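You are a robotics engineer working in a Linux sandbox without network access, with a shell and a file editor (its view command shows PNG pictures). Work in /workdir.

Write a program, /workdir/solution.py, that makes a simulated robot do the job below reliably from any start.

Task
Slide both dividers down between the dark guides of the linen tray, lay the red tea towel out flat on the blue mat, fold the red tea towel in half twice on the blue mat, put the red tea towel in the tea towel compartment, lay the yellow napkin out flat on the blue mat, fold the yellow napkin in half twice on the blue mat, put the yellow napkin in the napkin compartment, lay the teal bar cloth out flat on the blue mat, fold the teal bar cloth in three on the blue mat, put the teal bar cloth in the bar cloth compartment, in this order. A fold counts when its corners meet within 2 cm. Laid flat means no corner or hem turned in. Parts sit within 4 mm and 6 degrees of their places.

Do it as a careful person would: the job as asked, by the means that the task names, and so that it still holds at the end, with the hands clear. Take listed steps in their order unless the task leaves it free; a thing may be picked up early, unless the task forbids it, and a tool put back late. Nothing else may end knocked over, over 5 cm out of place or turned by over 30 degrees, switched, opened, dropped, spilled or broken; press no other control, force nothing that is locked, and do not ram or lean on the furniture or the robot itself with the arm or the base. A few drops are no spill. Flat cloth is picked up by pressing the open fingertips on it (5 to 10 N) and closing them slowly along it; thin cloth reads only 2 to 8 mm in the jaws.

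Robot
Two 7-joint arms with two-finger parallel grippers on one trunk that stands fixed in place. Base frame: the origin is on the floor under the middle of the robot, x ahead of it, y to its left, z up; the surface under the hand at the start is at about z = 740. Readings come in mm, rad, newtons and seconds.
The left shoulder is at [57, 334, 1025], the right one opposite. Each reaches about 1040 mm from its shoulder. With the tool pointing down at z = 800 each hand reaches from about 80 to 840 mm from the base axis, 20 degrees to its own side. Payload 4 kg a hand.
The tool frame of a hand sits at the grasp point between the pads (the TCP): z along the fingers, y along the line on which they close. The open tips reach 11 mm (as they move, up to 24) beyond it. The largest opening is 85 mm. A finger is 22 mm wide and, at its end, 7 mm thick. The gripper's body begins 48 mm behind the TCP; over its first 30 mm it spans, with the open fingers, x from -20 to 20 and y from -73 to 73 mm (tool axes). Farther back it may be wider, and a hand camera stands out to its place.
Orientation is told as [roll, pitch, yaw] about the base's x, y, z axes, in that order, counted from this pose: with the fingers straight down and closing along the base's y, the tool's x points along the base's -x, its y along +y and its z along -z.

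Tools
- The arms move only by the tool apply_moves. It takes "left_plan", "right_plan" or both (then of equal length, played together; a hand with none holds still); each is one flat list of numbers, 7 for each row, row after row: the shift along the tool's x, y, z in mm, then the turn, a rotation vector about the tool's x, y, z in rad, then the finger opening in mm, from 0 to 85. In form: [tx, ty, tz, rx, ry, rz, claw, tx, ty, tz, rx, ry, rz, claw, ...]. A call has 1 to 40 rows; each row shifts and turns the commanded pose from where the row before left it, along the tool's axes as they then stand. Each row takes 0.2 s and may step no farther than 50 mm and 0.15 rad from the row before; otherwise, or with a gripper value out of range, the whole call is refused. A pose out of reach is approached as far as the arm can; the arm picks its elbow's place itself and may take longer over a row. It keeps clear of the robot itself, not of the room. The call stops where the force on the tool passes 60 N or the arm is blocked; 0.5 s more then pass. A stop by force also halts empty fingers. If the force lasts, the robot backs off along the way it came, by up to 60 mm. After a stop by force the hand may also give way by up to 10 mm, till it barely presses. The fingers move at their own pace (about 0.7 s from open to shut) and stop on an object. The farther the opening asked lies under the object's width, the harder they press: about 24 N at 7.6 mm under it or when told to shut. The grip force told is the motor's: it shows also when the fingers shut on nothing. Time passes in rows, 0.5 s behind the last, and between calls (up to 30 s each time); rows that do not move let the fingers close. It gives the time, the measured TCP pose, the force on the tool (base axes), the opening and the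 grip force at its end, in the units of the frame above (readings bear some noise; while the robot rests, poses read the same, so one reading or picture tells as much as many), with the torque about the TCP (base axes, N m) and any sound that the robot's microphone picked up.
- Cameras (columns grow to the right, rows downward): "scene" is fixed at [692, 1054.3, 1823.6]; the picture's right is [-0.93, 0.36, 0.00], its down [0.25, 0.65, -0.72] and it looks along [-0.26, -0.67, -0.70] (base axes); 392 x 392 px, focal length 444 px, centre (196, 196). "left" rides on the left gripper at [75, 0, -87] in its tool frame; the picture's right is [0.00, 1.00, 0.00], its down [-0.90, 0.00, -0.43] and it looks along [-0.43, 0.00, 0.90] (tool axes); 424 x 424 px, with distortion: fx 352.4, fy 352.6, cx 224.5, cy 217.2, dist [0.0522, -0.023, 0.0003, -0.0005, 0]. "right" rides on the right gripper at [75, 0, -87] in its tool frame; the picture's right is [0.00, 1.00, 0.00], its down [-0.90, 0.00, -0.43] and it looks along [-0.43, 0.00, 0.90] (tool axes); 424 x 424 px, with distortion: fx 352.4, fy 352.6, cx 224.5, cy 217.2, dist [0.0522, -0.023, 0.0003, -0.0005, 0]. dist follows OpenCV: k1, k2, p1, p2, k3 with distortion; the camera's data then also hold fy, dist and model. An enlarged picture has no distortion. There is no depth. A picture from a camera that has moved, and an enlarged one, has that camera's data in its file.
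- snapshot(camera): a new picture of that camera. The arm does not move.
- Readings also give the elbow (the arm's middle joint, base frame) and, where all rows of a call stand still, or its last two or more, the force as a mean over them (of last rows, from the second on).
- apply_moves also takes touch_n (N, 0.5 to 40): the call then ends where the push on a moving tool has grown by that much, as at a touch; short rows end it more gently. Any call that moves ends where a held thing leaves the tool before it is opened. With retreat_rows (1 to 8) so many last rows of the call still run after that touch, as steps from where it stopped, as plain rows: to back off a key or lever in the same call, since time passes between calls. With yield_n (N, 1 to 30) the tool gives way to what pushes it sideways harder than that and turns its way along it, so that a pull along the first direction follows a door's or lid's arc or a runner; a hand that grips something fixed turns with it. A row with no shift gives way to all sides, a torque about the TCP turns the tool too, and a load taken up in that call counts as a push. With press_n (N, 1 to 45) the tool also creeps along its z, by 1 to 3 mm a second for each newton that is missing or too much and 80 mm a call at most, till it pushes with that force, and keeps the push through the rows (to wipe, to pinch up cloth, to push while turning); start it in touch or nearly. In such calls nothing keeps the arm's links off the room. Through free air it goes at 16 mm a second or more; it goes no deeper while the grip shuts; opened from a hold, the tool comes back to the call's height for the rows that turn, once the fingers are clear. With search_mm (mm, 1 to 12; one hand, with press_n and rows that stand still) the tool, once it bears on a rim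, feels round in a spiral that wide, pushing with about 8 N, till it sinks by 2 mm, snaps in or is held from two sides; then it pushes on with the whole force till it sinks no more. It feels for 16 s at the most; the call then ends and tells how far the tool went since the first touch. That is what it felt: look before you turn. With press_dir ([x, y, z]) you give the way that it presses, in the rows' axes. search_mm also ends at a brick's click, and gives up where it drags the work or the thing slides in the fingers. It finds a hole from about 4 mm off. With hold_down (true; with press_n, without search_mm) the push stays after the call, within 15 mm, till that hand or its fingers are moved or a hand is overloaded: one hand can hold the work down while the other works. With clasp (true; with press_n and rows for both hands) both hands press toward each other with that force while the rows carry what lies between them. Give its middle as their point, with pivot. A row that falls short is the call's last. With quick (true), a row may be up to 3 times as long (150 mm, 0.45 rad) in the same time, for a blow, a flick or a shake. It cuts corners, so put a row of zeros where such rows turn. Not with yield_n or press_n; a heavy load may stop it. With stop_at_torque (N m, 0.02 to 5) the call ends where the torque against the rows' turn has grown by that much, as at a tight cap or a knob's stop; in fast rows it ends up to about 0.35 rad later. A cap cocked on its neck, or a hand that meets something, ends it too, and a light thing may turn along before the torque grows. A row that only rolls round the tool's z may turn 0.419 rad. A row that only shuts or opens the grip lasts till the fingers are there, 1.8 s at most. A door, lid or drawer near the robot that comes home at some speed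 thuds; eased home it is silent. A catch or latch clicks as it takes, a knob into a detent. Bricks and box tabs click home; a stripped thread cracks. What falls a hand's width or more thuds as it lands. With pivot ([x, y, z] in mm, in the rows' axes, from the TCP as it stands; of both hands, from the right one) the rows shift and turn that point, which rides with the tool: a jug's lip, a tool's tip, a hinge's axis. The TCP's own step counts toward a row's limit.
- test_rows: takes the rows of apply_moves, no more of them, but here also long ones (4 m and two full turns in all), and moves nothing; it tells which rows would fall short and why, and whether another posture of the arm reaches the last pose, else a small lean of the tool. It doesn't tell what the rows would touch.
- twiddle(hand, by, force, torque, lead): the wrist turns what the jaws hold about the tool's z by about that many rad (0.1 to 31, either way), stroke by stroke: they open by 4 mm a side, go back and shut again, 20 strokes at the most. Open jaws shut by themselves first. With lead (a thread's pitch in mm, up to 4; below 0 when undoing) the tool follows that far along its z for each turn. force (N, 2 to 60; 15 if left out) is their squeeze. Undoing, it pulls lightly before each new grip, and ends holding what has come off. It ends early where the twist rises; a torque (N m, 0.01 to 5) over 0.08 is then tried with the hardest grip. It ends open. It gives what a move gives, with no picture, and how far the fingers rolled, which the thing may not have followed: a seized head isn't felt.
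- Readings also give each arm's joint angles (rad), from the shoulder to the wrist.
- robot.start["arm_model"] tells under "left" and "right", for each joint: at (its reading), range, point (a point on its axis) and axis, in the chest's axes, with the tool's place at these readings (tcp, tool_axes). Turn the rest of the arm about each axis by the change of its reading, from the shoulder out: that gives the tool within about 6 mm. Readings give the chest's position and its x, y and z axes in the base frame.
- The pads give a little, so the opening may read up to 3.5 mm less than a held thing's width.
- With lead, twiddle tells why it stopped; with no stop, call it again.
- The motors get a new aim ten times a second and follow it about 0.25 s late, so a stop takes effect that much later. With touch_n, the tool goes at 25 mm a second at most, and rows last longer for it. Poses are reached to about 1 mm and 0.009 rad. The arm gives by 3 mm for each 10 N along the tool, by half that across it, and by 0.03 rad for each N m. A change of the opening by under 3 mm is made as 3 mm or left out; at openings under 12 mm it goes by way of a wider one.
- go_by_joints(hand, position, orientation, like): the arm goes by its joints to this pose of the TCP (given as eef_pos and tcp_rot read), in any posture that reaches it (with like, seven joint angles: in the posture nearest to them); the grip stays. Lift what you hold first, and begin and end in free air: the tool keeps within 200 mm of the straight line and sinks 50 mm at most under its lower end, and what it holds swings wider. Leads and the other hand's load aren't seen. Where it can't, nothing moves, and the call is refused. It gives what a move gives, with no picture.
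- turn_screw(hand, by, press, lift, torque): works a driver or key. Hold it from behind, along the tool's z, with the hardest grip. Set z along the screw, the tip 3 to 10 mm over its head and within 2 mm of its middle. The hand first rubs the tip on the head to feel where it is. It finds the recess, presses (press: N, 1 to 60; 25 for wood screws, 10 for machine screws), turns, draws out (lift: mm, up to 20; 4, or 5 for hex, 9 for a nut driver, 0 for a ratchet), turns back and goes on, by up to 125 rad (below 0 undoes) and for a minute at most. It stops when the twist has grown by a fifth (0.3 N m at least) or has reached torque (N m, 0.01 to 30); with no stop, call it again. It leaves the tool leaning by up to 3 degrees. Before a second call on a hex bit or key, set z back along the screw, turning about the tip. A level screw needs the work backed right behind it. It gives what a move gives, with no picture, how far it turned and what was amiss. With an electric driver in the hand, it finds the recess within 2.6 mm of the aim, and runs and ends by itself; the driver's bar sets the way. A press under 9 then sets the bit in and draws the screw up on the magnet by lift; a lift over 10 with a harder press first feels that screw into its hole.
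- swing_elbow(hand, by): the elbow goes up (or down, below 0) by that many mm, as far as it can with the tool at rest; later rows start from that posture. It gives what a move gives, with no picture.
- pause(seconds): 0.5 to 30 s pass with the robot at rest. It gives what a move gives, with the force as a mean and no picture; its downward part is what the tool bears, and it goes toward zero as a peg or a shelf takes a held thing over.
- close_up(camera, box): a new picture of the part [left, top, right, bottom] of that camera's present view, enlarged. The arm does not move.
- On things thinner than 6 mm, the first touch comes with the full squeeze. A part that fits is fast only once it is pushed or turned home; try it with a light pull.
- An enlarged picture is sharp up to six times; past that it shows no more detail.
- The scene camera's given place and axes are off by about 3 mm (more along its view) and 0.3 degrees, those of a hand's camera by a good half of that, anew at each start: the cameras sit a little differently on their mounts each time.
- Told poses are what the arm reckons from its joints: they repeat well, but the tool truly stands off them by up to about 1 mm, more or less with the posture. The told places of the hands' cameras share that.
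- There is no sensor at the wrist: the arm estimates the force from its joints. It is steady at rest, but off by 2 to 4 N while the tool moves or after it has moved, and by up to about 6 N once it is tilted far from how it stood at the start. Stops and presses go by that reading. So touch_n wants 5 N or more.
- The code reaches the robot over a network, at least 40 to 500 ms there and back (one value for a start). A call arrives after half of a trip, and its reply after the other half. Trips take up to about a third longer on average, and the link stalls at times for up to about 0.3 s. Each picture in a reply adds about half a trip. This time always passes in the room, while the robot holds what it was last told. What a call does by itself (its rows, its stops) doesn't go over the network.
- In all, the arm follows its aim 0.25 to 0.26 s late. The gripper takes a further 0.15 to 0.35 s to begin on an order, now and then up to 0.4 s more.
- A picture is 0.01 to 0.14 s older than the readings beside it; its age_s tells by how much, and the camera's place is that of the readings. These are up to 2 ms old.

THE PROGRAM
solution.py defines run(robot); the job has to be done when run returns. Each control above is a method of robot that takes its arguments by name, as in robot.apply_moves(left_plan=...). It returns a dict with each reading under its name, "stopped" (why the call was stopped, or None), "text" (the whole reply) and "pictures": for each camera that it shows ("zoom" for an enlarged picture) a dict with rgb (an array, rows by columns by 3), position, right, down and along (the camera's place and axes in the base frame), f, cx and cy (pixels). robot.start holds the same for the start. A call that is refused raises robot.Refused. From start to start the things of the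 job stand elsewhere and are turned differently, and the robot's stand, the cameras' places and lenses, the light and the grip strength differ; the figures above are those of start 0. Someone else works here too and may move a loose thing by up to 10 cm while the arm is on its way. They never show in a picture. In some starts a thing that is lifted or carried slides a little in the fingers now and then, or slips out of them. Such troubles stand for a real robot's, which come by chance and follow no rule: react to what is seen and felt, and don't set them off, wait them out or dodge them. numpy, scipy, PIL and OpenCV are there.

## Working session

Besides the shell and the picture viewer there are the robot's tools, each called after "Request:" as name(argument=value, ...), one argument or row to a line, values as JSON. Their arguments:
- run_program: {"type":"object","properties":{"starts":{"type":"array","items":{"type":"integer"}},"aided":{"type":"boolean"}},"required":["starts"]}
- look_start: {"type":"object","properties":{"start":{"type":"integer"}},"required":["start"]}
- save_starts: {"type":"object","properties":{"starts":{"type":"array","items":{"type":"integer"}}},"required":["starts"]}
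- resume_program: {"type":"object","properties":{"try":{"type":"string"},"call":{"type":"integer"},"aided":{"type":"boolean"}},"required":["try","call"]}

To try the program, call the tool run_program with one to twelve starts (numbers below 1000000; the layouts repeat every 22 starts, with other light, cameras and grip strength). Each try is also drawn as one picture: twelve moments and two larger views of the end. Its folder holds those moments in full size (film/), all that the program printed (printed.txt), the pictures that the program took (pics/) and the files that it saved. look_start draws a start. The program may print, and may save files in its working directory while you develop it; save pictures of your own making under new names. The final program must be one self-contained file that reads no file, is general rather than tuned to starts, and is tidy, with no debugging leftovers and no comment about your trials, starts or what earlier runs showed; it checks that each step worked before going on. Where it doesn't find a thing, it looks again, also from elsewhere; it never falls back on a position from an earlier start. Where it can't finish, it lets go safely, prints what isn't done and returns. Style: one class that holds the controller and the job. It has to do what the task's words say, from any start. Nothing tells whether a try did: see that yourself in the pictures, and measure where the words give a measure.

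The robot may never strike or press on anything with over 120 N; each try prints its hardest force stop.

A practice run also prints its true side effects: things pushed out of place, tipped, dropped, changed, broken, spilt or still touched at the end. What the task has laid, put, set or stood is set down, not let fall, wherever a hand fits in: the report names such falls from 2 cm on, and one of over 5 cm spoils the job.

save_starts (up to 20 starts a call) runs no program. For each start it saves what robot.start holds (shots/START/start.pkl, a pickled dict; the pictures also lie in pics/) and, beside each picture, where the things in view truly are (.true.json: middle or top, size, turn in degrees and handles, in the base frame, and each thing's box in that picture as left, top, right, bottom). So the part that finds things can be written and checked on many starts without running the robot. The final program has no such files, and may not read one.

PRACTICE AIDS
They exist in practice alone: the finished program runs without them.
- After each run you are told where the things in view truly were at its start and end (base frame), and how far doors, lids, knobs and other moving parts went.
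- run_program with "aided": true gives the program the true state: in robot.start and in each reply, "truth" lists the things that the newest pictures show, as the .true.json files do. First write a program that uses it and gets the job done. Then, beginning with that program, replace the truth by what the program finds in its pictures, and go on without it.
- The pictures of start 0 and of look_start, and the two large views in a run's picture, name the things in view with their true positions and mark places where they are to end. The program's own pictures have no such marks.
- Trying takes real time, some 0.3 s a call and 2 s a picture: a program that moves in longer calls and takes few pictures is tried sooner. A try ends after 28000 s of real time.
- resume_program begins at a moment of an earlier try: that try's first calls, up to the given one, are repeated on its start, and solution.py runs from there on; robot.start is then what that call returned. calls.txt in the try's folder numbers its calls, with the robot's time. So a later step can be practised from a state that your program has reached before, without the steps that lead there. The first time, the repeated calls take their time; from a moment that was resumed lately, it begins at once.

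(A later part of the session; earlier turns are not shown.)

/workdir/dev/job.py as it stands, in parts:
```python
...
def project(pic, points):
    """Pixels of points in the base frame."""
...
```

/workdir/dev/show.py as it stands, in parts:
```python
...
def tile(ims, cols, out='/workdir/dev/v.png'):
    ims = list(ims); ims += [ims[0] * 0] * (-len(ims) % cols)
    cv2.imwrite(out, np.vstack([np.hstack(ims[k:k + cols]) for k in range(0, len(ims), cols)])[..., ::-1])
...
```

```bash
cd /workdir; cat > dev/layers4.py <<'E'
import sys, re, glob, ast, numpy as np
rows = []
for f in sorted(sum([glob.glob(f'/workdir/runs/{g}/log.txt') for g in sys.argv[1].split(',')], [])):
    order = None; cur = None; var = None
    for l in open(f):
        if 'RES variant' in l: var = l.split('RES variant')[1].strip()
        m = re.search(r'(RES stage (\w+) (\w+)|RES put|PK \d+ (\w+ \w+)) .*?(\([\d.]+, [\d.]+, \[\[.*?\]\]\))', l)
        if not m or 'teal' in l: continue
        op, top, P = ast.literal_eval(m[5]); P = np.array(P, float)
        if m[3] == '0':
            far, left = P[:, 0] > P[:, 0].mean(), P[:, 1] > P[:, 1].mean()
            order = [np.flatnonzero((far == a) & (left == b))[0] for a, b in ((1, 0), (0, 0), (0, 1), (1, 1))]
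        if order is None: continue
        Q = P[order]; Q = Q - Q[0]
        if m[3] == '2' and var: cur = dict(run=f.split('/')[-2][-3:], colour=m[2], mat=Q, var=var, pk=[]); rows.append(cur); var = None
        elif m[3]: cur = None
        elif cur is not None and m[4]: cur['pk'].append((m[4], Q))
        elif cur is not None and 'put' in m[1]: cur['put'] = Q
def sp(Q): return np.linalg.norm(Q[:, None, :2] - Q[None, :, :2], axis=2).max()
def fmt(Q): return ' '.join('(%3d,%3d)' % tuple(q[:2]) for q in Q[1:])
for r in sorted(rows, key=lambda r: (r['colour'], r['var'][2:])):
    print(r['colour'][0], r['run'], fmt(r['mat']), '=%2d' % sp(r['mat']), *[f"| {t.split()[1]} " + fmt(Q - r['mat']) for t, Q in r['pk'] if t.split()[1] in sys.argv[2:]], *(['| put', fmt(r['put'] - r['mat']), '=%2d' % sp(r['put'])] if 'put' in r else []), r['var'].replace("'", '').replace(': ', ''))
E
python3 dev/layers4.py '076_*' in; grep -h "PK" runs/076_start146/log.txt | tail -8 | cut -c1-200
```

```text
r 146 (  3, -4) ( 16, -3) ( 17, -1) =17 | in ( -6,  4) ( -4,  7) ( -7, 11) | put (-11, 14) (-16, 23) (-18, 22) =21 4 {gap12, low0, inset50}
r 149 ( -4, -6) ( -6, -2) ( -5, -1) = 7 | in (  8, -3) ( 18, -4) ( 16, -1) | put ( 15,-10) ( 16, -1) (-49,161) =187 1 {gap12, low0, inset50}
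r 151 (  2, -3) (  6, -8) (  7,  8) =16 | in ( -4,  5) ( -5, 10) (  1, 11) | put ( -2, 11) ( -1, 12) (  7,  5) =19 4 {gap12, low1, inset50}
r 153 (  9,-10) ( 10, -7) ( 14,  0) =14 | in ( -3, -2) ( -2, -3) (  4,-10) | put (  3,  0) (  3,  5) (  4,  4) =18 2 {gap12, low1, inset50}
r 153 ( 12,-10) ( 13, -2) ( 18,  4) =18 | in ( 10,  7) ( 20,  7) ( 26,  7) | put ( 18, 10) ( 21, 14) ( 19, 17) =42 3 {gap7, low0, inset36}
r 146 ( -8, 10) (  0, 20) ( -1, 21) =21 | in (  1, -1) ( -2,  2) ( -2,  3) | put (  2, -2) ( -8, 10) ( -8,  9) =31 5 {gap7, low1, inset50}
r 149 (-29,-13) (-32, -6) (-33, -2) =33 | in (  3,  7) (  5, 10) (  5, 14) | put (-29, 10) (-27, 16) (-28, 22) =64 1 {gap7, low1, inset50}
r 146 (  0, -1) ( -2,  2) ( -1,  4) = 5 | in (  0, -1) ( 14, -4) ( 13, -3) | put (  3, -3) ( 18, -5) ( 18, -5) =17 3 {low1, inset36}
r 151 (  3, -2) (  7, -6) (  6, 10) =16 | in ( -1, -1) ( -3,  1) ( -3,  2) | put ( -1, -1) ( -1, -2) (  1, -2) =16 3 {low1, inset50}
r 153 ( -2, -6) ( -8, -4) ( -7,  0) = 8 | in (  2,  0) (  9, -1) ( 12, -2) | put ( 11, -4) ( 18, -3) ( 21,  0) =14 1 {low1, inset50}
r 146 ( -2, -4) ( -8,  0) (-10,  2) =10 | in (  1, -1) (  2, -2) (  5, -2) | put (  1,  3) (  2,  3) (  5,  3) = 7 1 {over14, low0, inset50}
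r 151 ( -4,  1) ( -4, -3) (  2, 10) =14 | in (  5, -1) (  6, -1) (  4, -1) | put (  5, -4) (  6,  1) (  1,  3) =16 1 {over14, low1, inset36}
r 151 (  1, -3) (  2, -2) (  3, 13) =16 | in (  2, -1) (  2, -1) (  4,  1) | put (  2,  1) (  5, -4) (  3, -3) =16 2 {unpinch1, gap10, low0, inset36}
r 146 ( -1, -1) ( -6,  3) ( -5,  5) = 7 | in (  0, -1) (  3, -2) (  0,  1) | put (  1,  0) (  4, -1) (  4, -1) = 5 2 {unpinch1, gap10, low1, inset36}
y 147 ( 10, -2) ( 21,-15) ( 39, -5) =39 | in (  0, -2) ( -2,  9) ( -3,  3) | put (  1, -4) (  6,  7) (  0, 19) =41 2 {gap12, low0, inset50}
y 155 (  0, -3) ( 19, -6) ( 36,  2) =36 | in (  2,  1) (  4,  0) ( -6, 19) | put ( -3,  2) (  4, -3) (-11, 10) =30 4 {gap12, low1, inset36}
y 152 ( 11, -4) ( 11,  2) ( 22,  3) =22 | in (  9,  2) ( 13,  2) (  9,  6) | put ( 11, -2) ( 14,  2) ( 12,  5) =34 2 {gap12, low1, inset50}
y 154 ( -3,  5) ( -3, -8) ( -5,  5) =13 | in (  1, -1) (  1,  0) ( 13,  5) | put ( 11, -6) (  1, 12) ( 16, 12) =20 0 {gap12, low1, inset50}
y 154 (  8, -1) ( -2,  4) ( 11, 17) =20 | in ( -7,  2) (  2, -2) ( 12, -3) | put ( -7,  2) (  9,  3) ( 17,  4) =35 1 {gap7, low0, inset36}
y 155 ( -4,  2) (-10,  2) (-13, 16) =20 | in (  4,  4) (  7,  6) ( 31,  0) 0 {gap7, low0, inset36}
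y 155 ( -3, -1) ( 23, -9) ( 25, 12) =30 | in (  2,  1) ( -1,  4) ( 18, 10) | put ( -2, 11) ( -4,  6) (  7,  4) =37 5 {gap7, low1, inset36}
y 145 (  0,  0) ( -4, -7) ( -2,  8) =15 | in ( -5,  2) ( -2,  8) (  0, 20) | put ( -8,  5) ( -2,  9) (  6,141) =149 0 {gap7, low1, inset50}
y 147 ( 11, -6) ( 27, -8) ( 39, 14) =41 | in ( -7,  7) ( -6,  6) ( -1, -4) 3 {gap7, low1, inset50}
y 150 (  2,  5) ( -1, -3) ( -2,  9) =12 | in (  0, -2) (  7,  4) ( 17, 13) | put ( -1,  5) (-39, 24) (-24, 19) =45 0 {gap7, low1, inset50}
y 154 ( -3, -2) ( -8, -9) ( -7,  3) =12 | in (  2,  0) (  3, -1) (  4,  3) | put ( -1,  5) (  2, 10) (  3, 17) =20 0 {low0, inset50}
y 155 (  2, -3) ( 16, -8) ( 29, -1) =29 | in (  0,  1) (  3,  3) (  7,  6) | put ( -2,  0) (  3,  2) (  7,  3) =36 3 {low0, inset50}
y 147 ( 12, -4) (  4, -9) ( 12,  3) =14 | in (  0, -6) ( 12,-15) ( 22,-22) | put ( -2,  2) ( 17, -6) ( 27, -8) =39 1 {low1, inset36}
y 152 (  6, -3) (  5, -1) ( 20, -1) =20 | in (  2, -1) (  2,  1) ( -4,  3) | put (  5, -1) (  6,  3) (  2,  4) =22 1 {low1, inset50}
y 145 (  4,  1) (  5,  7) (-10, 16) =20 | in ( -4, -2) (  2, -3) ( 11, -9) | put ( -2,  0) (  6, -2) ( 17, -6) =12 0 {over14, low0, inset50}
y 155 ( -5, 10) ( 19, -3) ( 32, 16) =37 | in (  5, -4) ( 13, -6) (  9,-10) | put (  3, -9) ( 18, -5) (  2, -3) =40 6 {over14, low0, inset50}
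y 147 (  2,  2) ( 18, -9) ( 37, 12) =38 | in ( -2,  0) (-12, 12) ( -9,  2) 4 {over14, low1, inset36}
y 154 (  1,  1) (  7,  7) ( 28, 21) =35 | in ( -1,  1) ( -5,  5) (-10,  8) 2 {over14, low1, inset36}
y 155 ( -1,  5) ( -3,  6) ( 14, 13) =19 | in (  1, -5) ( 12, -8) ( 14, -4) | put ( -1, -6) ( 13, -9) ( 11, -6) =28 1 {over14, low1, inset36}
y 147 ( -1,  9) (  5, -3) ( 26, 16) =30 | in (  0,  0) ( -1,  9) ( -3, 15) | put (-10,  8) ( -8, 18) (-19, 30) =46 5 {unpinch1, gap10, low0, inset36}
y 152 (  0,  0) (  0,  3) ( -2,  6) = 6 | in (  3, -2) (  1, -3) ( 18, -3) | put (  6, -3) (  5, -4) ( 22, -7) =20 0 {unpinch1, gap10, low0, inset36}
y 147 ( -3,  7) ( -9, -7) ( -9,  7) =15 | in (  5, -3) (  2,  0) ( 12,  5) | put ( 15,-11) ( 13, -2) ( 21, -4) =14 0 {unpinch1, gap10, low1, inset36}
y 154 ( -1,  1) (  3, 10) ( 18, 28) =33 | in (  3,  1) (  7, -1) ( 10, -3) | put (  6, -1) ( 18, -3) ( 77,128) =182 3 {unpinch1, gap10, low1, inset50}
y 155 ( -2, -1) ( 10, -3) ( 25,  7) =28 | in (  4,  0) (  5, -1) (  3, -2) | put (  4, -2) (  6, -5) (  4, -8) =29 2 {unpinch1, gap10, low1, inset50}
[424   900 2151] PK 0 scoop pinned (0.21, 791.0, [[360, -184, 745], [360, -182, 743], [371, -179, 747], [373, -184, 747]])
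[427   903 2167] PK 13 carry in r w9.9 c3 [-58, 18, -14] (0.2, 779.0, [[342, -162, 745], [345, -162, 743], [355, -152, 747], [357, -158, 746]])
[432   909 2190] PK 0 scoop held (0.23, 777.0, [[340, -158, 745], [343, -159, 743], [349, -141, 746], [352, -147, 746]])
[454   944 2270] PK 0 scoop shut (0.21, 784.0, [[366, -175, 744], [375, -185, 744], [371, -164, 748], [373, -165, 746]])
[456   945 2275] PK 0 scoop raised (0.19, 822.0, [[380, -187, 744], [390, -196, 743], [383, -176, 747], [385, -177, 746]])
[461   951 2293] PK 0 scoop pinned (0.2, 795.0, [[367, -180, 744], [376, -189, 745], [370, -167, 747], [372, -169, 746]])
[464   955 2305] PK 14 carry in r w6.1 c3 [-65, 15, -13] (0.2, 779.0, [[357, -172, 744], [364, -181, 744], [361, -157, 747], [362, -159, 746]])
[469   962 2328] PK 0 scoop held (0.23, 771.0, [[352, -173, 745], [358, -181, 744], [353, -157, 747], [356, -159, 746]])
```

```bash
cd /workdir; python3 dev/takes.py '076_*' red,yellow
```

```text
r 144   93 mid  19s len 323 roll-0.14 sl 0.08 c 0.9 r0.00 ! [16, 2, -22] w 1.6 tr 273 tr tr none 0.21
r 144  825 mid  46s len 310 roll-0.14 sl 0.68 c 1.9 r0.00 ! [19, 2, -17] w 2.1 tr 273 tr
r 146  188 mid  26s len 197 roll-0.42 sl 0.70 c 1.2 r0.00 ! [20, 1, -11] w 1.5 tr 273 tr tr 412 none 0.96
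r 146  457 mid   9s len 311 roll 0.00 sl 0.79 c 1.4 r0.00 ! [19, -1, -8] w 1.9 tr 273 tr 412 0 0.98
r 149   86 mid  10s len 344 roll-0.28 sl 0.46 c 1.4 r0.00 ! [17, -1, -27] w 1.6 tr 273 tr 412 0 0.99
r 149  430 mid  14s len 286 roll-0.00 sl 0.59 c 0.5 r0.00 ! [21, -4, -21] w 1.6 tr 273 tr 412 0 0.96
r 149  781 mid  26s len 204 roll-0.14 sl 0.48 c 1.2 r0.00 ! [12, 3, -29] w 1.6 tr 273 tr 412 none 0.64
r 151  354 mid  53s len 127 roll 0.00 sl 0.89 c 2.2 r0.00 ! [20, -2, -9] w 2.0 tr 412 none 0.96
r 151  498 mid  20s len 326 roll 0.28 sl 0.93 c 1.5 r0.00 ! [20, -3, -3] w 2.0 tr 412 0 0.97
r 153   98 mid  28s len 336 roll-0.14 sl 0.48 c 0.8 r0.00 ! [20, -1, -14] w 1.7 tr 273 tr tr 412 0 0.97
r 144  468 mid  23s len 257 roll-0.14 sl 0.18 c 1.3 r0.05 ! [15, 6, -17] w 2.3
r 151  121 mid  47s len 329 roll-0.28 sl 0.18 c 1.6 r0.15 ! [52, -10, 50] w 0.0 none 0.15
r 153  504 mid  55s len 273 roll-0.00 sl 0.29 c 1.2 r0.15 ! [15, 15, -23] w 1.7 tr 273 tr 412 0 0.99
r 144  525 re   22s len 365 roll-0.28 sl 0.08 c 1.3 r0.10 ! [12, -3, -32] w 2.1 tr 273 tr tr 412 none 0.95
y 145  106 mid  18s len 225 roll 0.14 sl 0.18 c 0.9 r0.00 ! [18, 4, -16] w 1.5 tr 275 0 0.98
y 145  392 mid   9s len 306 roll 0.00 sl 0.59 c 1.0 r0.00 ! [19, -4, -30] w 1.5 tr 275 0 0.98
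y 145  600 mid  15s len 253 roll-0.28 sl 0.56 c 0.8 r0.00 ! [21, 3, -15] w 1.5 tr 275 0 0.96
y 145  779 mid  19s len 211 roll-0.14 sl 0.38 c 1.2 r0.00 ! [19, 2, -19] w 1.5 tr 275 0 0.98
y 147   95 mid  24s len 214 roll 0.00 sl 0.89 c 1.3 r0.00 ! [20, 1, -10] w 1.6 tr 275 0 0.98
y 148  121 mid  44s len 172 roll-0.56 sl 0.64 c 2.0 r0.00 ! [17, 1, 5] w 1.6 tr 275 none 0.96
y 148  657 mid  21s len 140 roll-0.60 sl 0.14 c 1.3 r0.00 ! [18, 2, -24] w 1.6 tr 275 0 0.97
y 150  104 mid  26s len 233 roll 0.14 sl 0.68 c 0.9 r0.00 ! [20, -1, -12] w 1.6 tr 275 0 0.97
y 150  409 mid  44s len 124 roll 0.28 sl 0.75 c 0.8 r0.00 ! [21, 0, -14] w 1.6 tr 275 0 0.98
y 150  623 mid  18s len 205 roll 0.42 sl 0.08 c 1.3 r0.00 ! [3, 0, -18] w 2.1 tr none 0.24
y 154  101 mid  27s len 230 roll 0.28 sl 0.46 c 1.4 r0.00 ! [20, -2, -19] w 1.6 tr 275 0 0.98
y 154  570 mid  32s len 196 roll 0.14 sl 0.38 c 1.5 r0.00 ! [17, -2, -20] w 1.6 tr 275 0 0.98
y 154  770 mid  30s len 182 roll-0.00 sl 0.49 c 1.2 r0.00 ! [18, -3, -18] w 1.9 tr 275 0 0.97
y 155  784 mid  27s len 151 roll 0.14 sl 0.48 c 1.1 r0.00 ! [17, -3, -10] w 2.0 tr tr
y 152  380 mid  22s len 202 roll 0.42 sl 0.08 c 1.0 r0.05 ! [5, 14, -24] w 2.1 tr tr
y 150  756 mid  18s len 113 roll-0.28 sl 0.18 c 1.0 r0.10 ! [9, -9, 0] w 2.1 tr 275
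y 155  129 mid  46s len 259 roll 0.14 sl 0.68 c 2.3 r0.10 ? [17, 2, -26] w 1.7
y 152  121 mid  46s len 203 roll-0.14 sl 0.38 c 1.4 r0.30 ? [21, -1, -27] w 1.5
y 147  678 mid  40s len 153 roll 0.56 sl 0.64 c 1.6 r0.35 ? [-20, 18, 9] w 1.6
y 147  624 mid  53s len 152 roll 0.42 sl 0.62 c 1.4 r0.45 ? [-29, 3, 28] w 0.0
y 148  291 mid  50s len 237 roll 0.28 sl 0.84 c 1.0 r0.50 ? [24, 18, -18] w 1.6
y 147  792 re   12s len 287 roll 0.14 sl 0.48 c 1.2 r0.00 ! [21, 1, -21] w 1.6 tr 275 0 0.98
y 148  348 re   24s len 293 roll-0.14 sl 0.78 c 1.1 r0.00 ! [20, 2, -12] w 1.6 tr 275
y 148  436 re   14s len 314 roll 0.14 sl 0.78 c 1.1 r0.00 ! [22, 0, -7] w 1.6 tr 275 0 0.96
y 150  886 re   38s len 270 roll-0.00 sl 0.59 c 0.9 r0.00 ! [23, 0, -17] w 1.6 tr
y 152  178 re   23s len 318 roll-0.28 sl 0.65 c 1.5 r0.00 ! [21, 2, -16] w 1.5 tr 275 0 0.98
y 152  698 re   27s len 221 roll 0.14 sl 0.38 c 1.0 r0.00 ! [19, -5, -18] w 1.5 tr 275 0 0.98
y 155  187 re   27s len 300 roll-0.28 sl 0.75 c 1.2 r0.00 ! [23, -1, -9] w 1.7 tr 275 0 0.99
y 152  578 re   43s len 240 roll 0.00 sl 0.39 c 1.8 r0.05 ! [-34, -40, 82] w 2.1 tr tr
y 155  908 re   49s len 215 roll 0.42 sl 0.26 c 2.5 r0.05 ? [-56, 65, 34] w 0.0
y 155  947 re   23s len 216 roll 0.14 sl 0.38 c 1.3 r0.10 ! [None] w None
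y 147  764 re   49s len 249 roll 0.14 sl 1.07 c 1.8 r0.20 ? [23, 11, 4] w 0.0
y 152  516 re   56s len 235 roll-0.28 sl 0.75 c 2.1 r0.25 ? [-43, -81, -63] w 0.0
```

```bash
cd /workdir; sed -n '/def corner_views/,/def carry_trials/p' dev/dbg.py; ls runs/076_*/corner*.pkl | wc -l; cat dev/show.py; cat > dev/corn.py <<'E'
import sys, glob, pickle, numpy as np, cv2
sys.path.insert(0, '/workdir/dev')
from job import *
from show import tile
def load(g='076_*'):
    out = []
    for f in sorted(glob.glob(f'/workdir/runs/{g}/corner*.pkl')):
        d = pickle.load(open(f, 'rb')); d['name'] = f.split('/')[-2][-3:] + '/' + f[-6:-4]; out.append(d)
    return out
if __name__ == '__main__':
    D = load(); d = D[0]
    print(d.keys(), d['truth'].keys() if isinstance(d['truth'], dict) else type(d['truth']))
    for p, z in d['pics']: print(p['rgb'].shape, z['rgb'].shape, p['position'], z['f'], p['f'], z.keys())
E
python3 dev/corn.py
```

```text
def corner_views(c, colour, tag):
    """Close pictures of the stack of corners, saved with the truth."""
    P = np.array(c.true(colour)['own_corners']); C = P.mean(0); out = []
    for az, lean in ((0, 0.0), (-0.5, 0.45)):
        yaw = -OUTWARD + az; cam = -heading(yaw)
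        pose = pose_at(C[:2] + cam * (14 + 95 * lean), c.level + 75, yaw, lean * cam)
        c.travel(eased({'right': pose})[0], 85)
        pic = c.robot.snapshot(camera='right')['pictures']['right']
        u = project(pic, C); h = 48 * pic['f'] / np.linalg.norm(pic['position'] - C)
        box = [int(v) for v in np.clip([u[0] - h, u[1] - h, u[0] + h, u[1] + h], 0, 423)]
        z = c.robot.close_up(camera='right', box=box)['pictures']['zoom']
        out.append((pic, z))
    c.ncorner = getattr(c, 'ncorner', 0) + 1
    pickle.dump(dict(pics=out, truth=c.true(colour), colour=colour, tag=tag, level=c.level, mount=c.mount), open(f'corner{c.ncorner:02d}.pkl', 'wb'))
    c.log('RES corner', c.ncorner)
class Again(Exception): pass
def carry_trials(c, n, variants):
47
import sys, glob, pickle, os
sys.path.insert(0, '/workdir/dev')
import numpy as np, cv2
import job
from job import *
def load(f):
    d = pickle.load(open(f, 'rb')); d['pic']['tint'] = tint_of(d['pic']['rgb']); return d
def top(pic, middle, half=220, z=744., step=1.0):
    P = grid(middle, half, step)
    u = project(pic, np.dstack([P, np.full(P.shape[:2], z)])).astype(np.float32) - .5
    im = cv2.remap(pic['rgb'], u, None, cv2.INTER_LINEAR)
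    im = np.clip(im * 1.35, 0, 255).astype(np.uint8)
    return im, lambda p: (int(round((p[1] - P[0, 0, 1]) / step)), int(round((p[0] - P[0, 0, 0]) / step)))
def shot(d, n): return load(glob.glob(f'{d}/shot{n:03d}_*.pkl')[0])
def look(f, half=220, step=1.25, label=True):
    L = pickle.load(open(f, 'rb')); d = os.path.dirname(f); sh = L['shape']
    im, px = top(shot(d, L['shots'][0])['pic'], sh['middle'], half, step=step)
    for p in sh['outline'][::5]: cv2.circle(im, px(p), 0, (255, 255, 255))
    for c in sh.get('corners', []):
        cv2.circle(im, px(c['tip']), 2, (0, 255, 0), -1); x, y = px(c['tip'] - 26 * c['inward'])
        h = c.get('height')
        if label: cv2.putText(im, f"{np.degrees(c['angle']):.0f} h{'-' if h is None else int(h)}", (x - 20, y + 3), 0, .36, (0, 255, 0))
    if L['truth']:
        for j, p in enumerate(L['truth']['own_corners']):
            cv2.circle(im, px(p), 5, (255, 0, 255), 1); cv2.putText(im, str(j), (px(p)[0] + 5, px(p)[1]), 0, .36, (255, 120, 255))
    cv2.putText(im, f"{os.path.basename(d)} {os.path.basename(f)[4:7]} {L['truth'] and L['truth']['lies_open']}", (3, 12), 0, .4, (255, 255, 0))
    return im
def tile(ims, cols, out='/workdir/dev/v.png'):
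    ims = list(ims); ims += [ims[0] * 0] * (-len(ims) % cols)
    cv2.imwrite(out, np.vstack([np.hstack(ims[k:k + cols]) for k in range(0, len(ims), cols)])[..., ::-1])
if __name__ == '__main__':
    tile([look(f, step=float(sys.argv[2])) for f in sys.argv[3:]], int(sys.argv[1]))
dict_keys(['pics', 'truth', 'colour', 'tag', 'level', 'mount', 'name']) dict_keys(['name', 'centre', 'corners', 'top_z', 'own_corners', 'lies_open'])
(424, 424, 3) (424, 424, 3) [ 380.7 -259.3  927. ] 902.7 352.4 dict_keys(['position', 'right', 'down', 'along', 'f', 'cx', 'cy', 'age_s', 'rgb'])
(424, 424, 3) (424, 424, 3) [ 306.1 -322.   889.5] 992.5 352.4 dict_keys(['position', 'right', 'down', 'along', 'f', 'cx', 'cy', 'age_s', 'rgb'])
```

```bash
cd /workdir; cat > dev/corn2.py <<'E'
from corn import *
D = [d for d in load() if d['colour'] == sys.argv[1]][int(sys.argv[2]):int(sys.argv[3])]
ims = []
for d in D:
    P = np.array(d['truth']['own_corners'], float)
    sp = np.linalg.norm(P[:, None, :2] - P[None, :, :2], axis=2).max()
    for p, z in d['pics']:
        im = np.clip(z['rgb'] * 1.2, 0, 255).astype(np.uint8).copy()
        for u in project(z, P): cv2.circle(im, tuple(int(v) for v in u), 2, (255, 0, 255), -1)
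        cv2.putText(im, f"{d['name']} {d['tag']} {sp:.0f}", (3, 14), 0, .5, (0, 255, 0)); ims.append(im)
tile(ims, 4)
E
cd dev; python3 corn2.py yellow 0 6
```

```text
(no output)
```

View /workdir/dev/v.png

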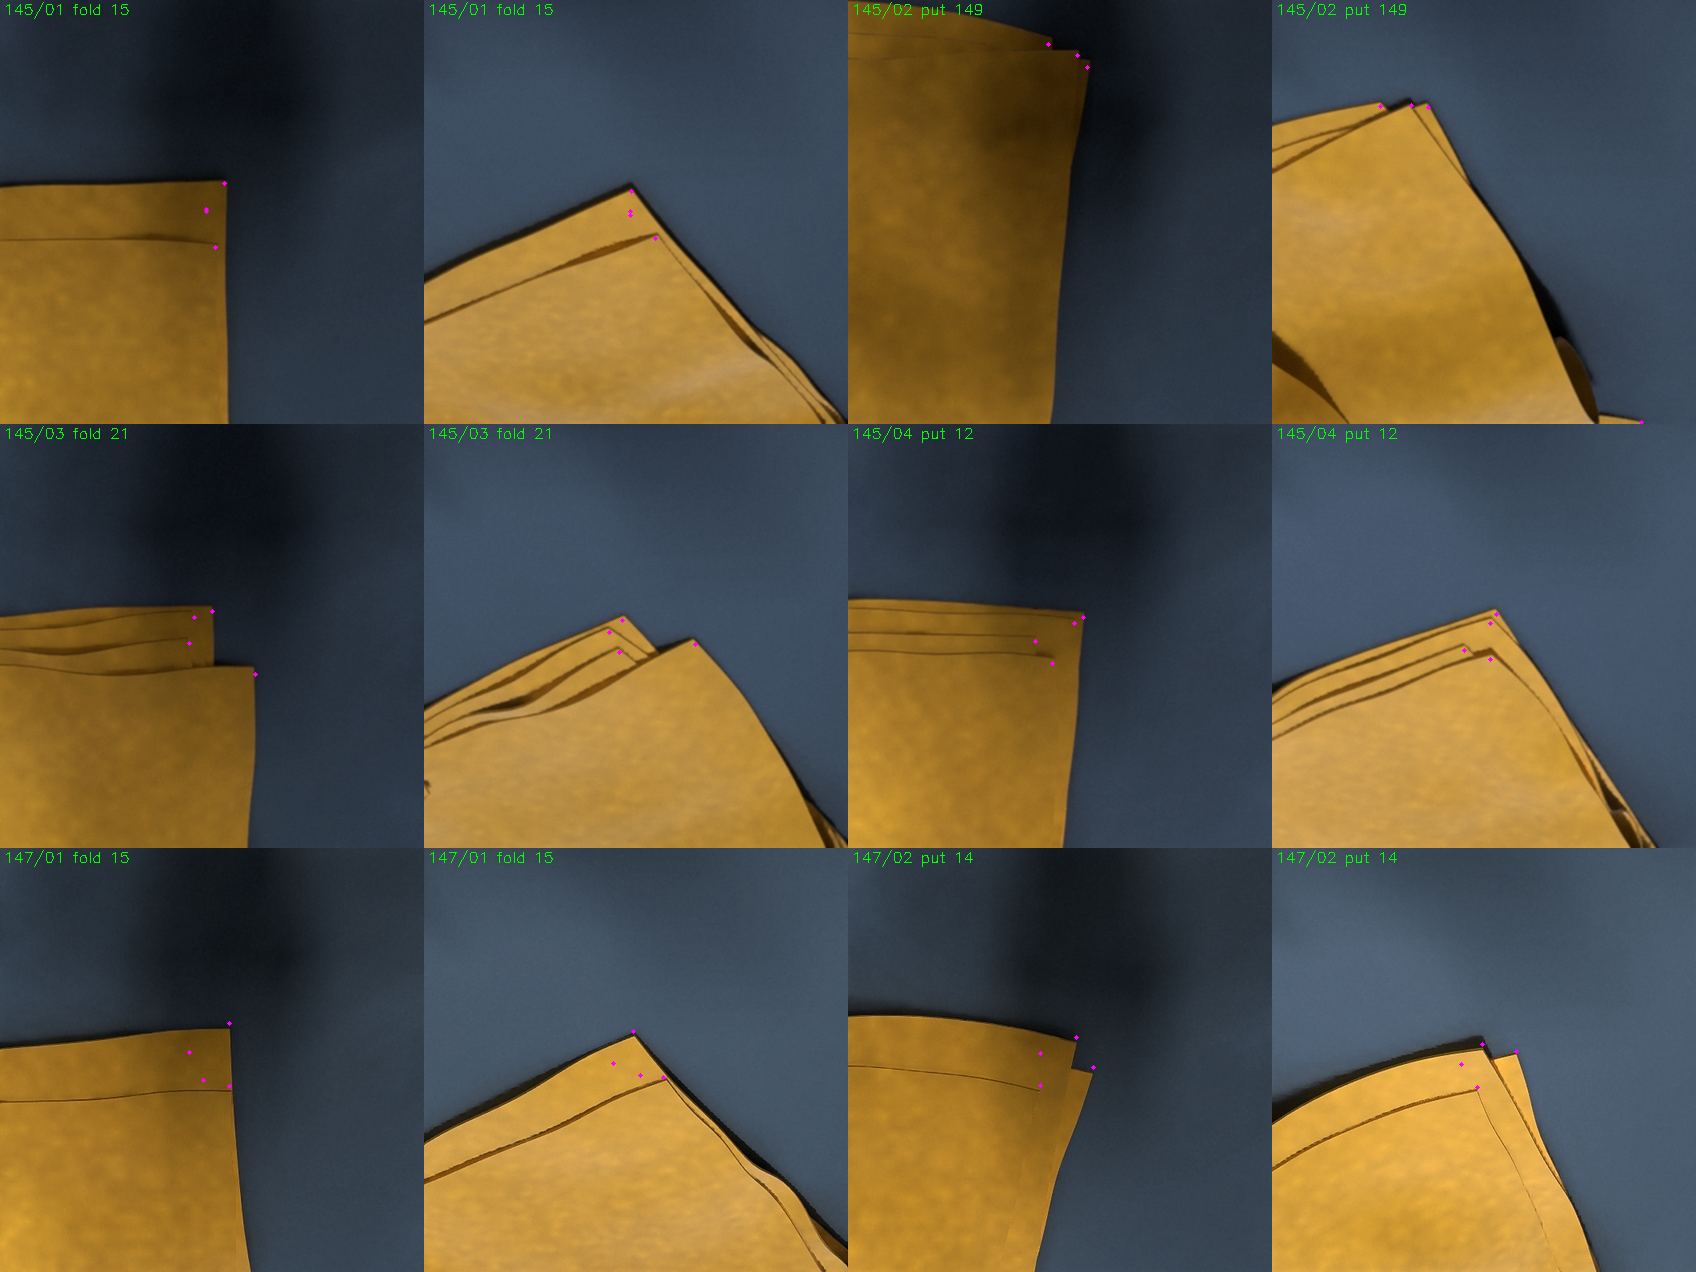

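```bash
cd /workdir/dev; cat > corn2.py <<'E'
from corn import *
D = [d for d in load() if d['colour'] == sys.argv[1]][int(sys.argv[2]):int(sys.argv[3])]
ims = []
for d in D:
    P = np.array(d['truth']['own_corners'], float)
    sp = np.linalg.norm(P[:, None, :2] - P[None, :, :2], axis=2).max()
    for p, z in d['pics'][1:]:
        im = np.clip(z['rgb'] * 1.2, 0, 255).astype(np.uint8).copy()
        for u in project(z, P): cv2.circle(im, tuple(int(v) for v in u), 3, (255, 0, 255) if sys.argv[1] == 'yellow' else (0, 255, 0), -1)
        im = cv2.resize(im[20:340, 40:360], (280, 280), interpolation=cv2.INTER_AREA)
        cv2.putText(im, f"{d['name']} {d['tag']} {sp:.0f}", (3, 14), 0, .5, (0, 255, 0)); ims.append(im)
tile(ims, 6)
E
python3 corn2.py yellow 6 40; cp v.png v1.png; python3 corn2.py red 0 40
```

```text
(no output)
```

View /workdir/dev/v1.png

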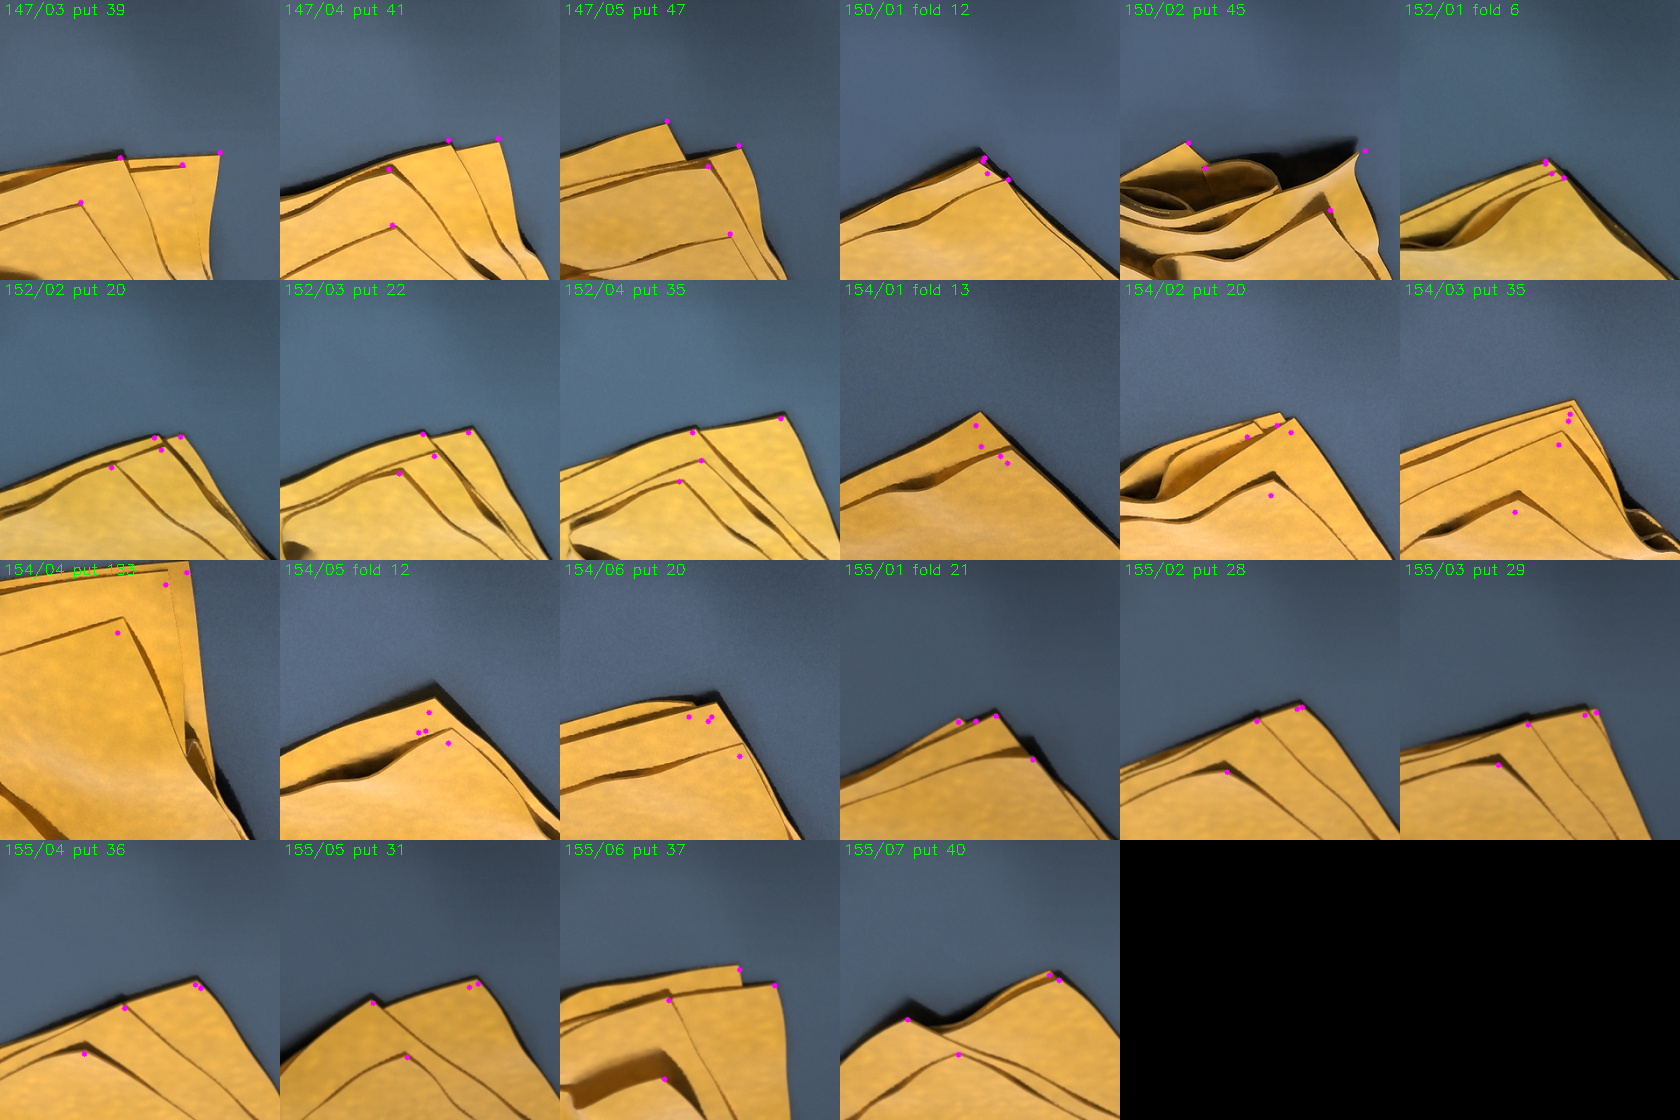

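View /workdir/dev/v.png

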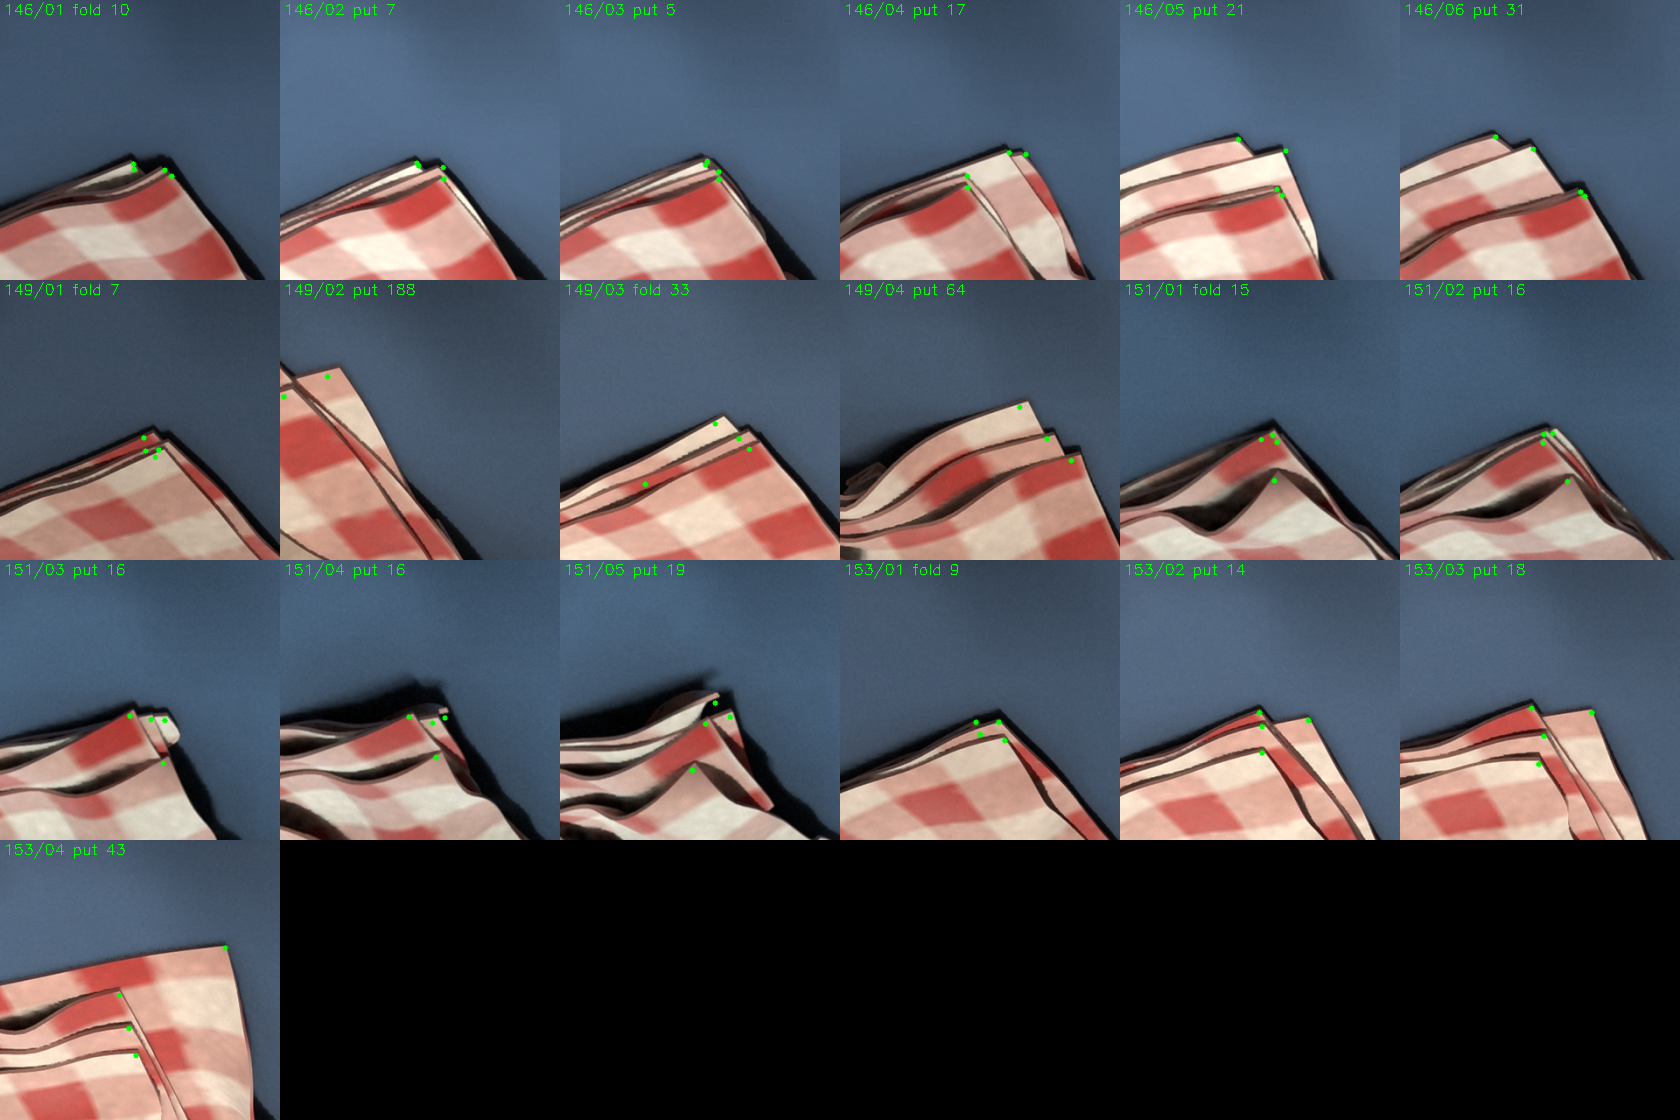

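```bash
cd /workdir; cat > dev/fold1.py <<'E'
import sys, re, glob, ast, numpy as np
rows = []
for f in sorted(sum([glob.glob(f'/workdir/runs/{g}/log.txt') for g in sys.argv[1].split(',')], [])):
    order = None; cur = None
    for l in open(f):
        m = re.search(r'(RES stage (\w+) (\w+)|RES put|RES ends|PK \d+ (\w+ \w+)) .*?(\([\d.]+, [\d.]+, \[\[.*?\]\]\))', l)
        if not m or 'teal' in l: continue
        op, top, P = ast.literal_eval(m[5]); P = np.array(P, float)
        if m[3] == '0':
            far, left = P[:, 0] > P[:, 0].mean(), P[:, 1] > P[:, 1].mean()
            order = [np.flatnonzero((far == a) & (left == b))[0] for a, b in ((1, 0), (0, 0), (0, 1), (1, 1))]
            cur = dict(run=f.split('/')[-2], colour=m[2], flat=P[order]); continue
        if cur is None or not m[3]: continue
        if 0.42 < op < 0.58 and 'one' not in cur: cur['one'] = P[order]; cur['ok'] = m[3]; rows.append(cur)
        elif op < 0.36 and 'one' in cur and 'two' not in cur: cur['two'] = P[order]
for colour in ('red', 'yellow'):
    T = []
    for r in rows:
        if r['colour'] != colour: continue
        F, O = r['flat'][:, :2], r['one'][:, :2]
        along = (F[3] + F[2] - F[0] - F[1]); along /= np.linalg.norm(along)
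        shear = (F[1] + F[2] - F[0] - F[3]) @ along / 2
        ang = np.degrees(np.arctan2(-along[0], along[1]))
        a, b = O[1] - O[0], O[2] - O[3]
        two = (r['two'] - r['two'][0])[1:, :2] if 'two' in r else np.full((3, 2), np.nan)
        T.append([ang, shear, *a, *b, *two.ravel()])
        if len(sys.argv) > 2: print(r['run'][:3], r['run'][9:], colour[0], r['ok'].ljust(4), ' '.join('%4.0f' % v for v in T[-1]))
    T = np.array(T); good = np.abs(T[:, 2:6]).max(1) < 20
    print(colour, len(T), good.sum(), 'median', np.round(np.nanmedian(T[good], 0), 1), '\n  sd', np.round(np.nanstd(T[good], 0), 1))
    print(np.round(np.corrcoef(T[good][:, :6].T), 2)[:2])
E
python3 dev/fold1.py '073_*,074_*,075_*,076_*' v
```

```text
074 120 r 1       0   -3   -2   -6   -2   -1   -1   -5   -2    1  -25   17
074 120 r 1      -0   -2   -3   -5   -7   -2   -3   -5   -2   -4   -8    0
074 122 r none    0   -1  -56   -1  -57    4  nan  nan  nan  nan  nan  nan
074 124 r 1      -1   -3   -4   -5   -2    1   -4   -5   -2  -11   -2   -8
074 130 r 1      -3    2   -3    0   -3    1   -3    0   -7  174  -27   35
075 132 r 1       0    5   -2    4   -2    4   -3    3   -6   -8   -9   -1
075 133 r 1       2    3  -27    4   -1    5  -27    3  -33    0  -35   10
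075 138 r 1       1    6    1    5   -2    4    0    5    9   -5   -4    7
075 140 r 1       1    2   -2   -1   -2    5   -3   -2   -7   -2   -8    6
075 141 r 1      -1   -2  -29   -9   -3    1   -4   -3   -7    4  -14   14
076 146 r 1      -1    0   -3   -4   -4    0   -2   -4   -9    0  -10    2
076 149 r 1      -1   -4   -4   -6   -3   -2   -3   -6   -5   -2   -4   -2
076 149 r 1       7  -15  -30  -11   -5   -5  -29  -13  -32   -6  -33   -2
076 151 r 1       2    7   -4    1   -5    6   -4    1   -5   -3    2   10
076 153 r 1      -1   -0   -3   -6   -5    0   -2   -6   -8   -5   -7    0
red 15 11 median [-0.1  0.2 -3.  -4.  -3.   1.  -3.  -4.  -5.  -3.  -8.   2. ] 
  sd [ 1.4  3.6  1.4  3.9  1.6  2.7  1.2  3.7  4.7 51.2  8.6 11.2]
[[1.   0.37 0.27 0.27 0.05 0.55]
 [0.37 1.   0.42 0.91 0.08 0.88]]
074 121 y 1       1  -21   -5   -6   -2   -9   -3   -7   -5    6   -6    5
074 123 y 1      -2    8   -1    3   -4   10   -1    3    7   -3   -2   10
074 124 y none    1   -6   -2    4   27   11  nan  nan  nan  nan  nan  nan
074 125 y 1       2    5   -3    2   -1    6   -2    2    2   -8   -2    1
074 125 y none   -0    4    0  -10  -21   -8  nan  nan  nan  nan  nan  nan
074 127 y 1      -2    5   -3    4   -5    7   -1    4    0   -8   -1    3
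074 129 y 1       3   -1  -42  -26   -9   10  -38  -31  -34  -11  -93  145
074 129 y 1       0   -5   -8   -5   -5   -1   -7   -4  -11    6  -20   14
074 131 y 1       0   -6   -1   -6   -7   -8   -1   -5    3   -9   -9   -5
074 131 y 1       1    6   -2    3   -2    5   -2    3    1   -8   -3    3
075 133 y 1      -1   -2   -1   -2   -2    3   -1   -2   -1   -1    2    5
075 135 y 1      -1    7   -6    6   -5    8   -7    4   -4    1   -7   14
075 137 y 1      -1    4   -1    2   -1    6   -1    3   -2   -3  -12    9
075 137 y 1       2    9    0   -2   -4    9   -1   -1   -8   -1   -9   12
075 139 y 1      -1    9   -6    4   -7   11   -7    7  -12    6  -10   23
075 141 y 1      -1   -6   -2   -7   -3   -3   -2   -4    6   -6   -8    0
076 145 y 1      -1    8   -1    0   -6    7    0    0   -4   -7   -2    8
076 145 y 1      -3   -1   -2   -6   -9   -5    0   -5   -3   -2  -18   17
076 145 y none    0    2   22   -3   -2   -1  nan  nan  nan  nan  nan  nan
076 145 y 1       1    6    3   -1   -4    0    4    1    5    7  -10   16
076 147 y 1       1   11   -5    9   -3    8   -3    7   -9   -7   -9    7
076 147 y 1       2   -1  -10    4    0    5   -9    4   -9   -4  -19   11
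076 148 y 1       3    4   -5    3    3    5   -6    2    5    1  -20   18
076 148 y 1      -1    3   -7    5    3    9   -8    4   -6   -1  -19   10
076 150 y 1      -3   11    1    7   -3    8    2    5   -1   -3   -2    9
076 150 y 1      -3    7   -2    3   -2    7   -1    2   -2   -7   -9    9
076 152 y 1       0   -7   -8   -7   -5   -2   -7   -7  -17   16  -15   19
076 152 y 1      -1    2    0    0   -4    0    0    0    0    3   -2    6
076 154 y 1      -1    8   -2    4   -5    8   -3    5   -3   -8   -5    5
076 154 y none   -3   12  -10   16   -2   10  nan  nan  nan  nan  nan  nan
076 154 y 1      -1    3   -5   -1   -9    6   -3   -2   -8   -9   -7    3
076 155 y 1      -1    1   -4    2   -3    8   -4    2  -10    2  -13   16
yellow 32 28 median [-0.8  4.3 -2.5  2.  -3.5  6.  -2.   2.  -3.  -3.  -9.   9. ] 
  sd [1.7 7.  3.2 5.2 2.8 5.4 3.1 4.  5.9 6.1 6.3 6.4]
[[ 1.   -0.29 -0.12 -0.24  0.36 -0.22]
 [-0.29  1.    0.18  0.75 -0.01  0.85]]
```

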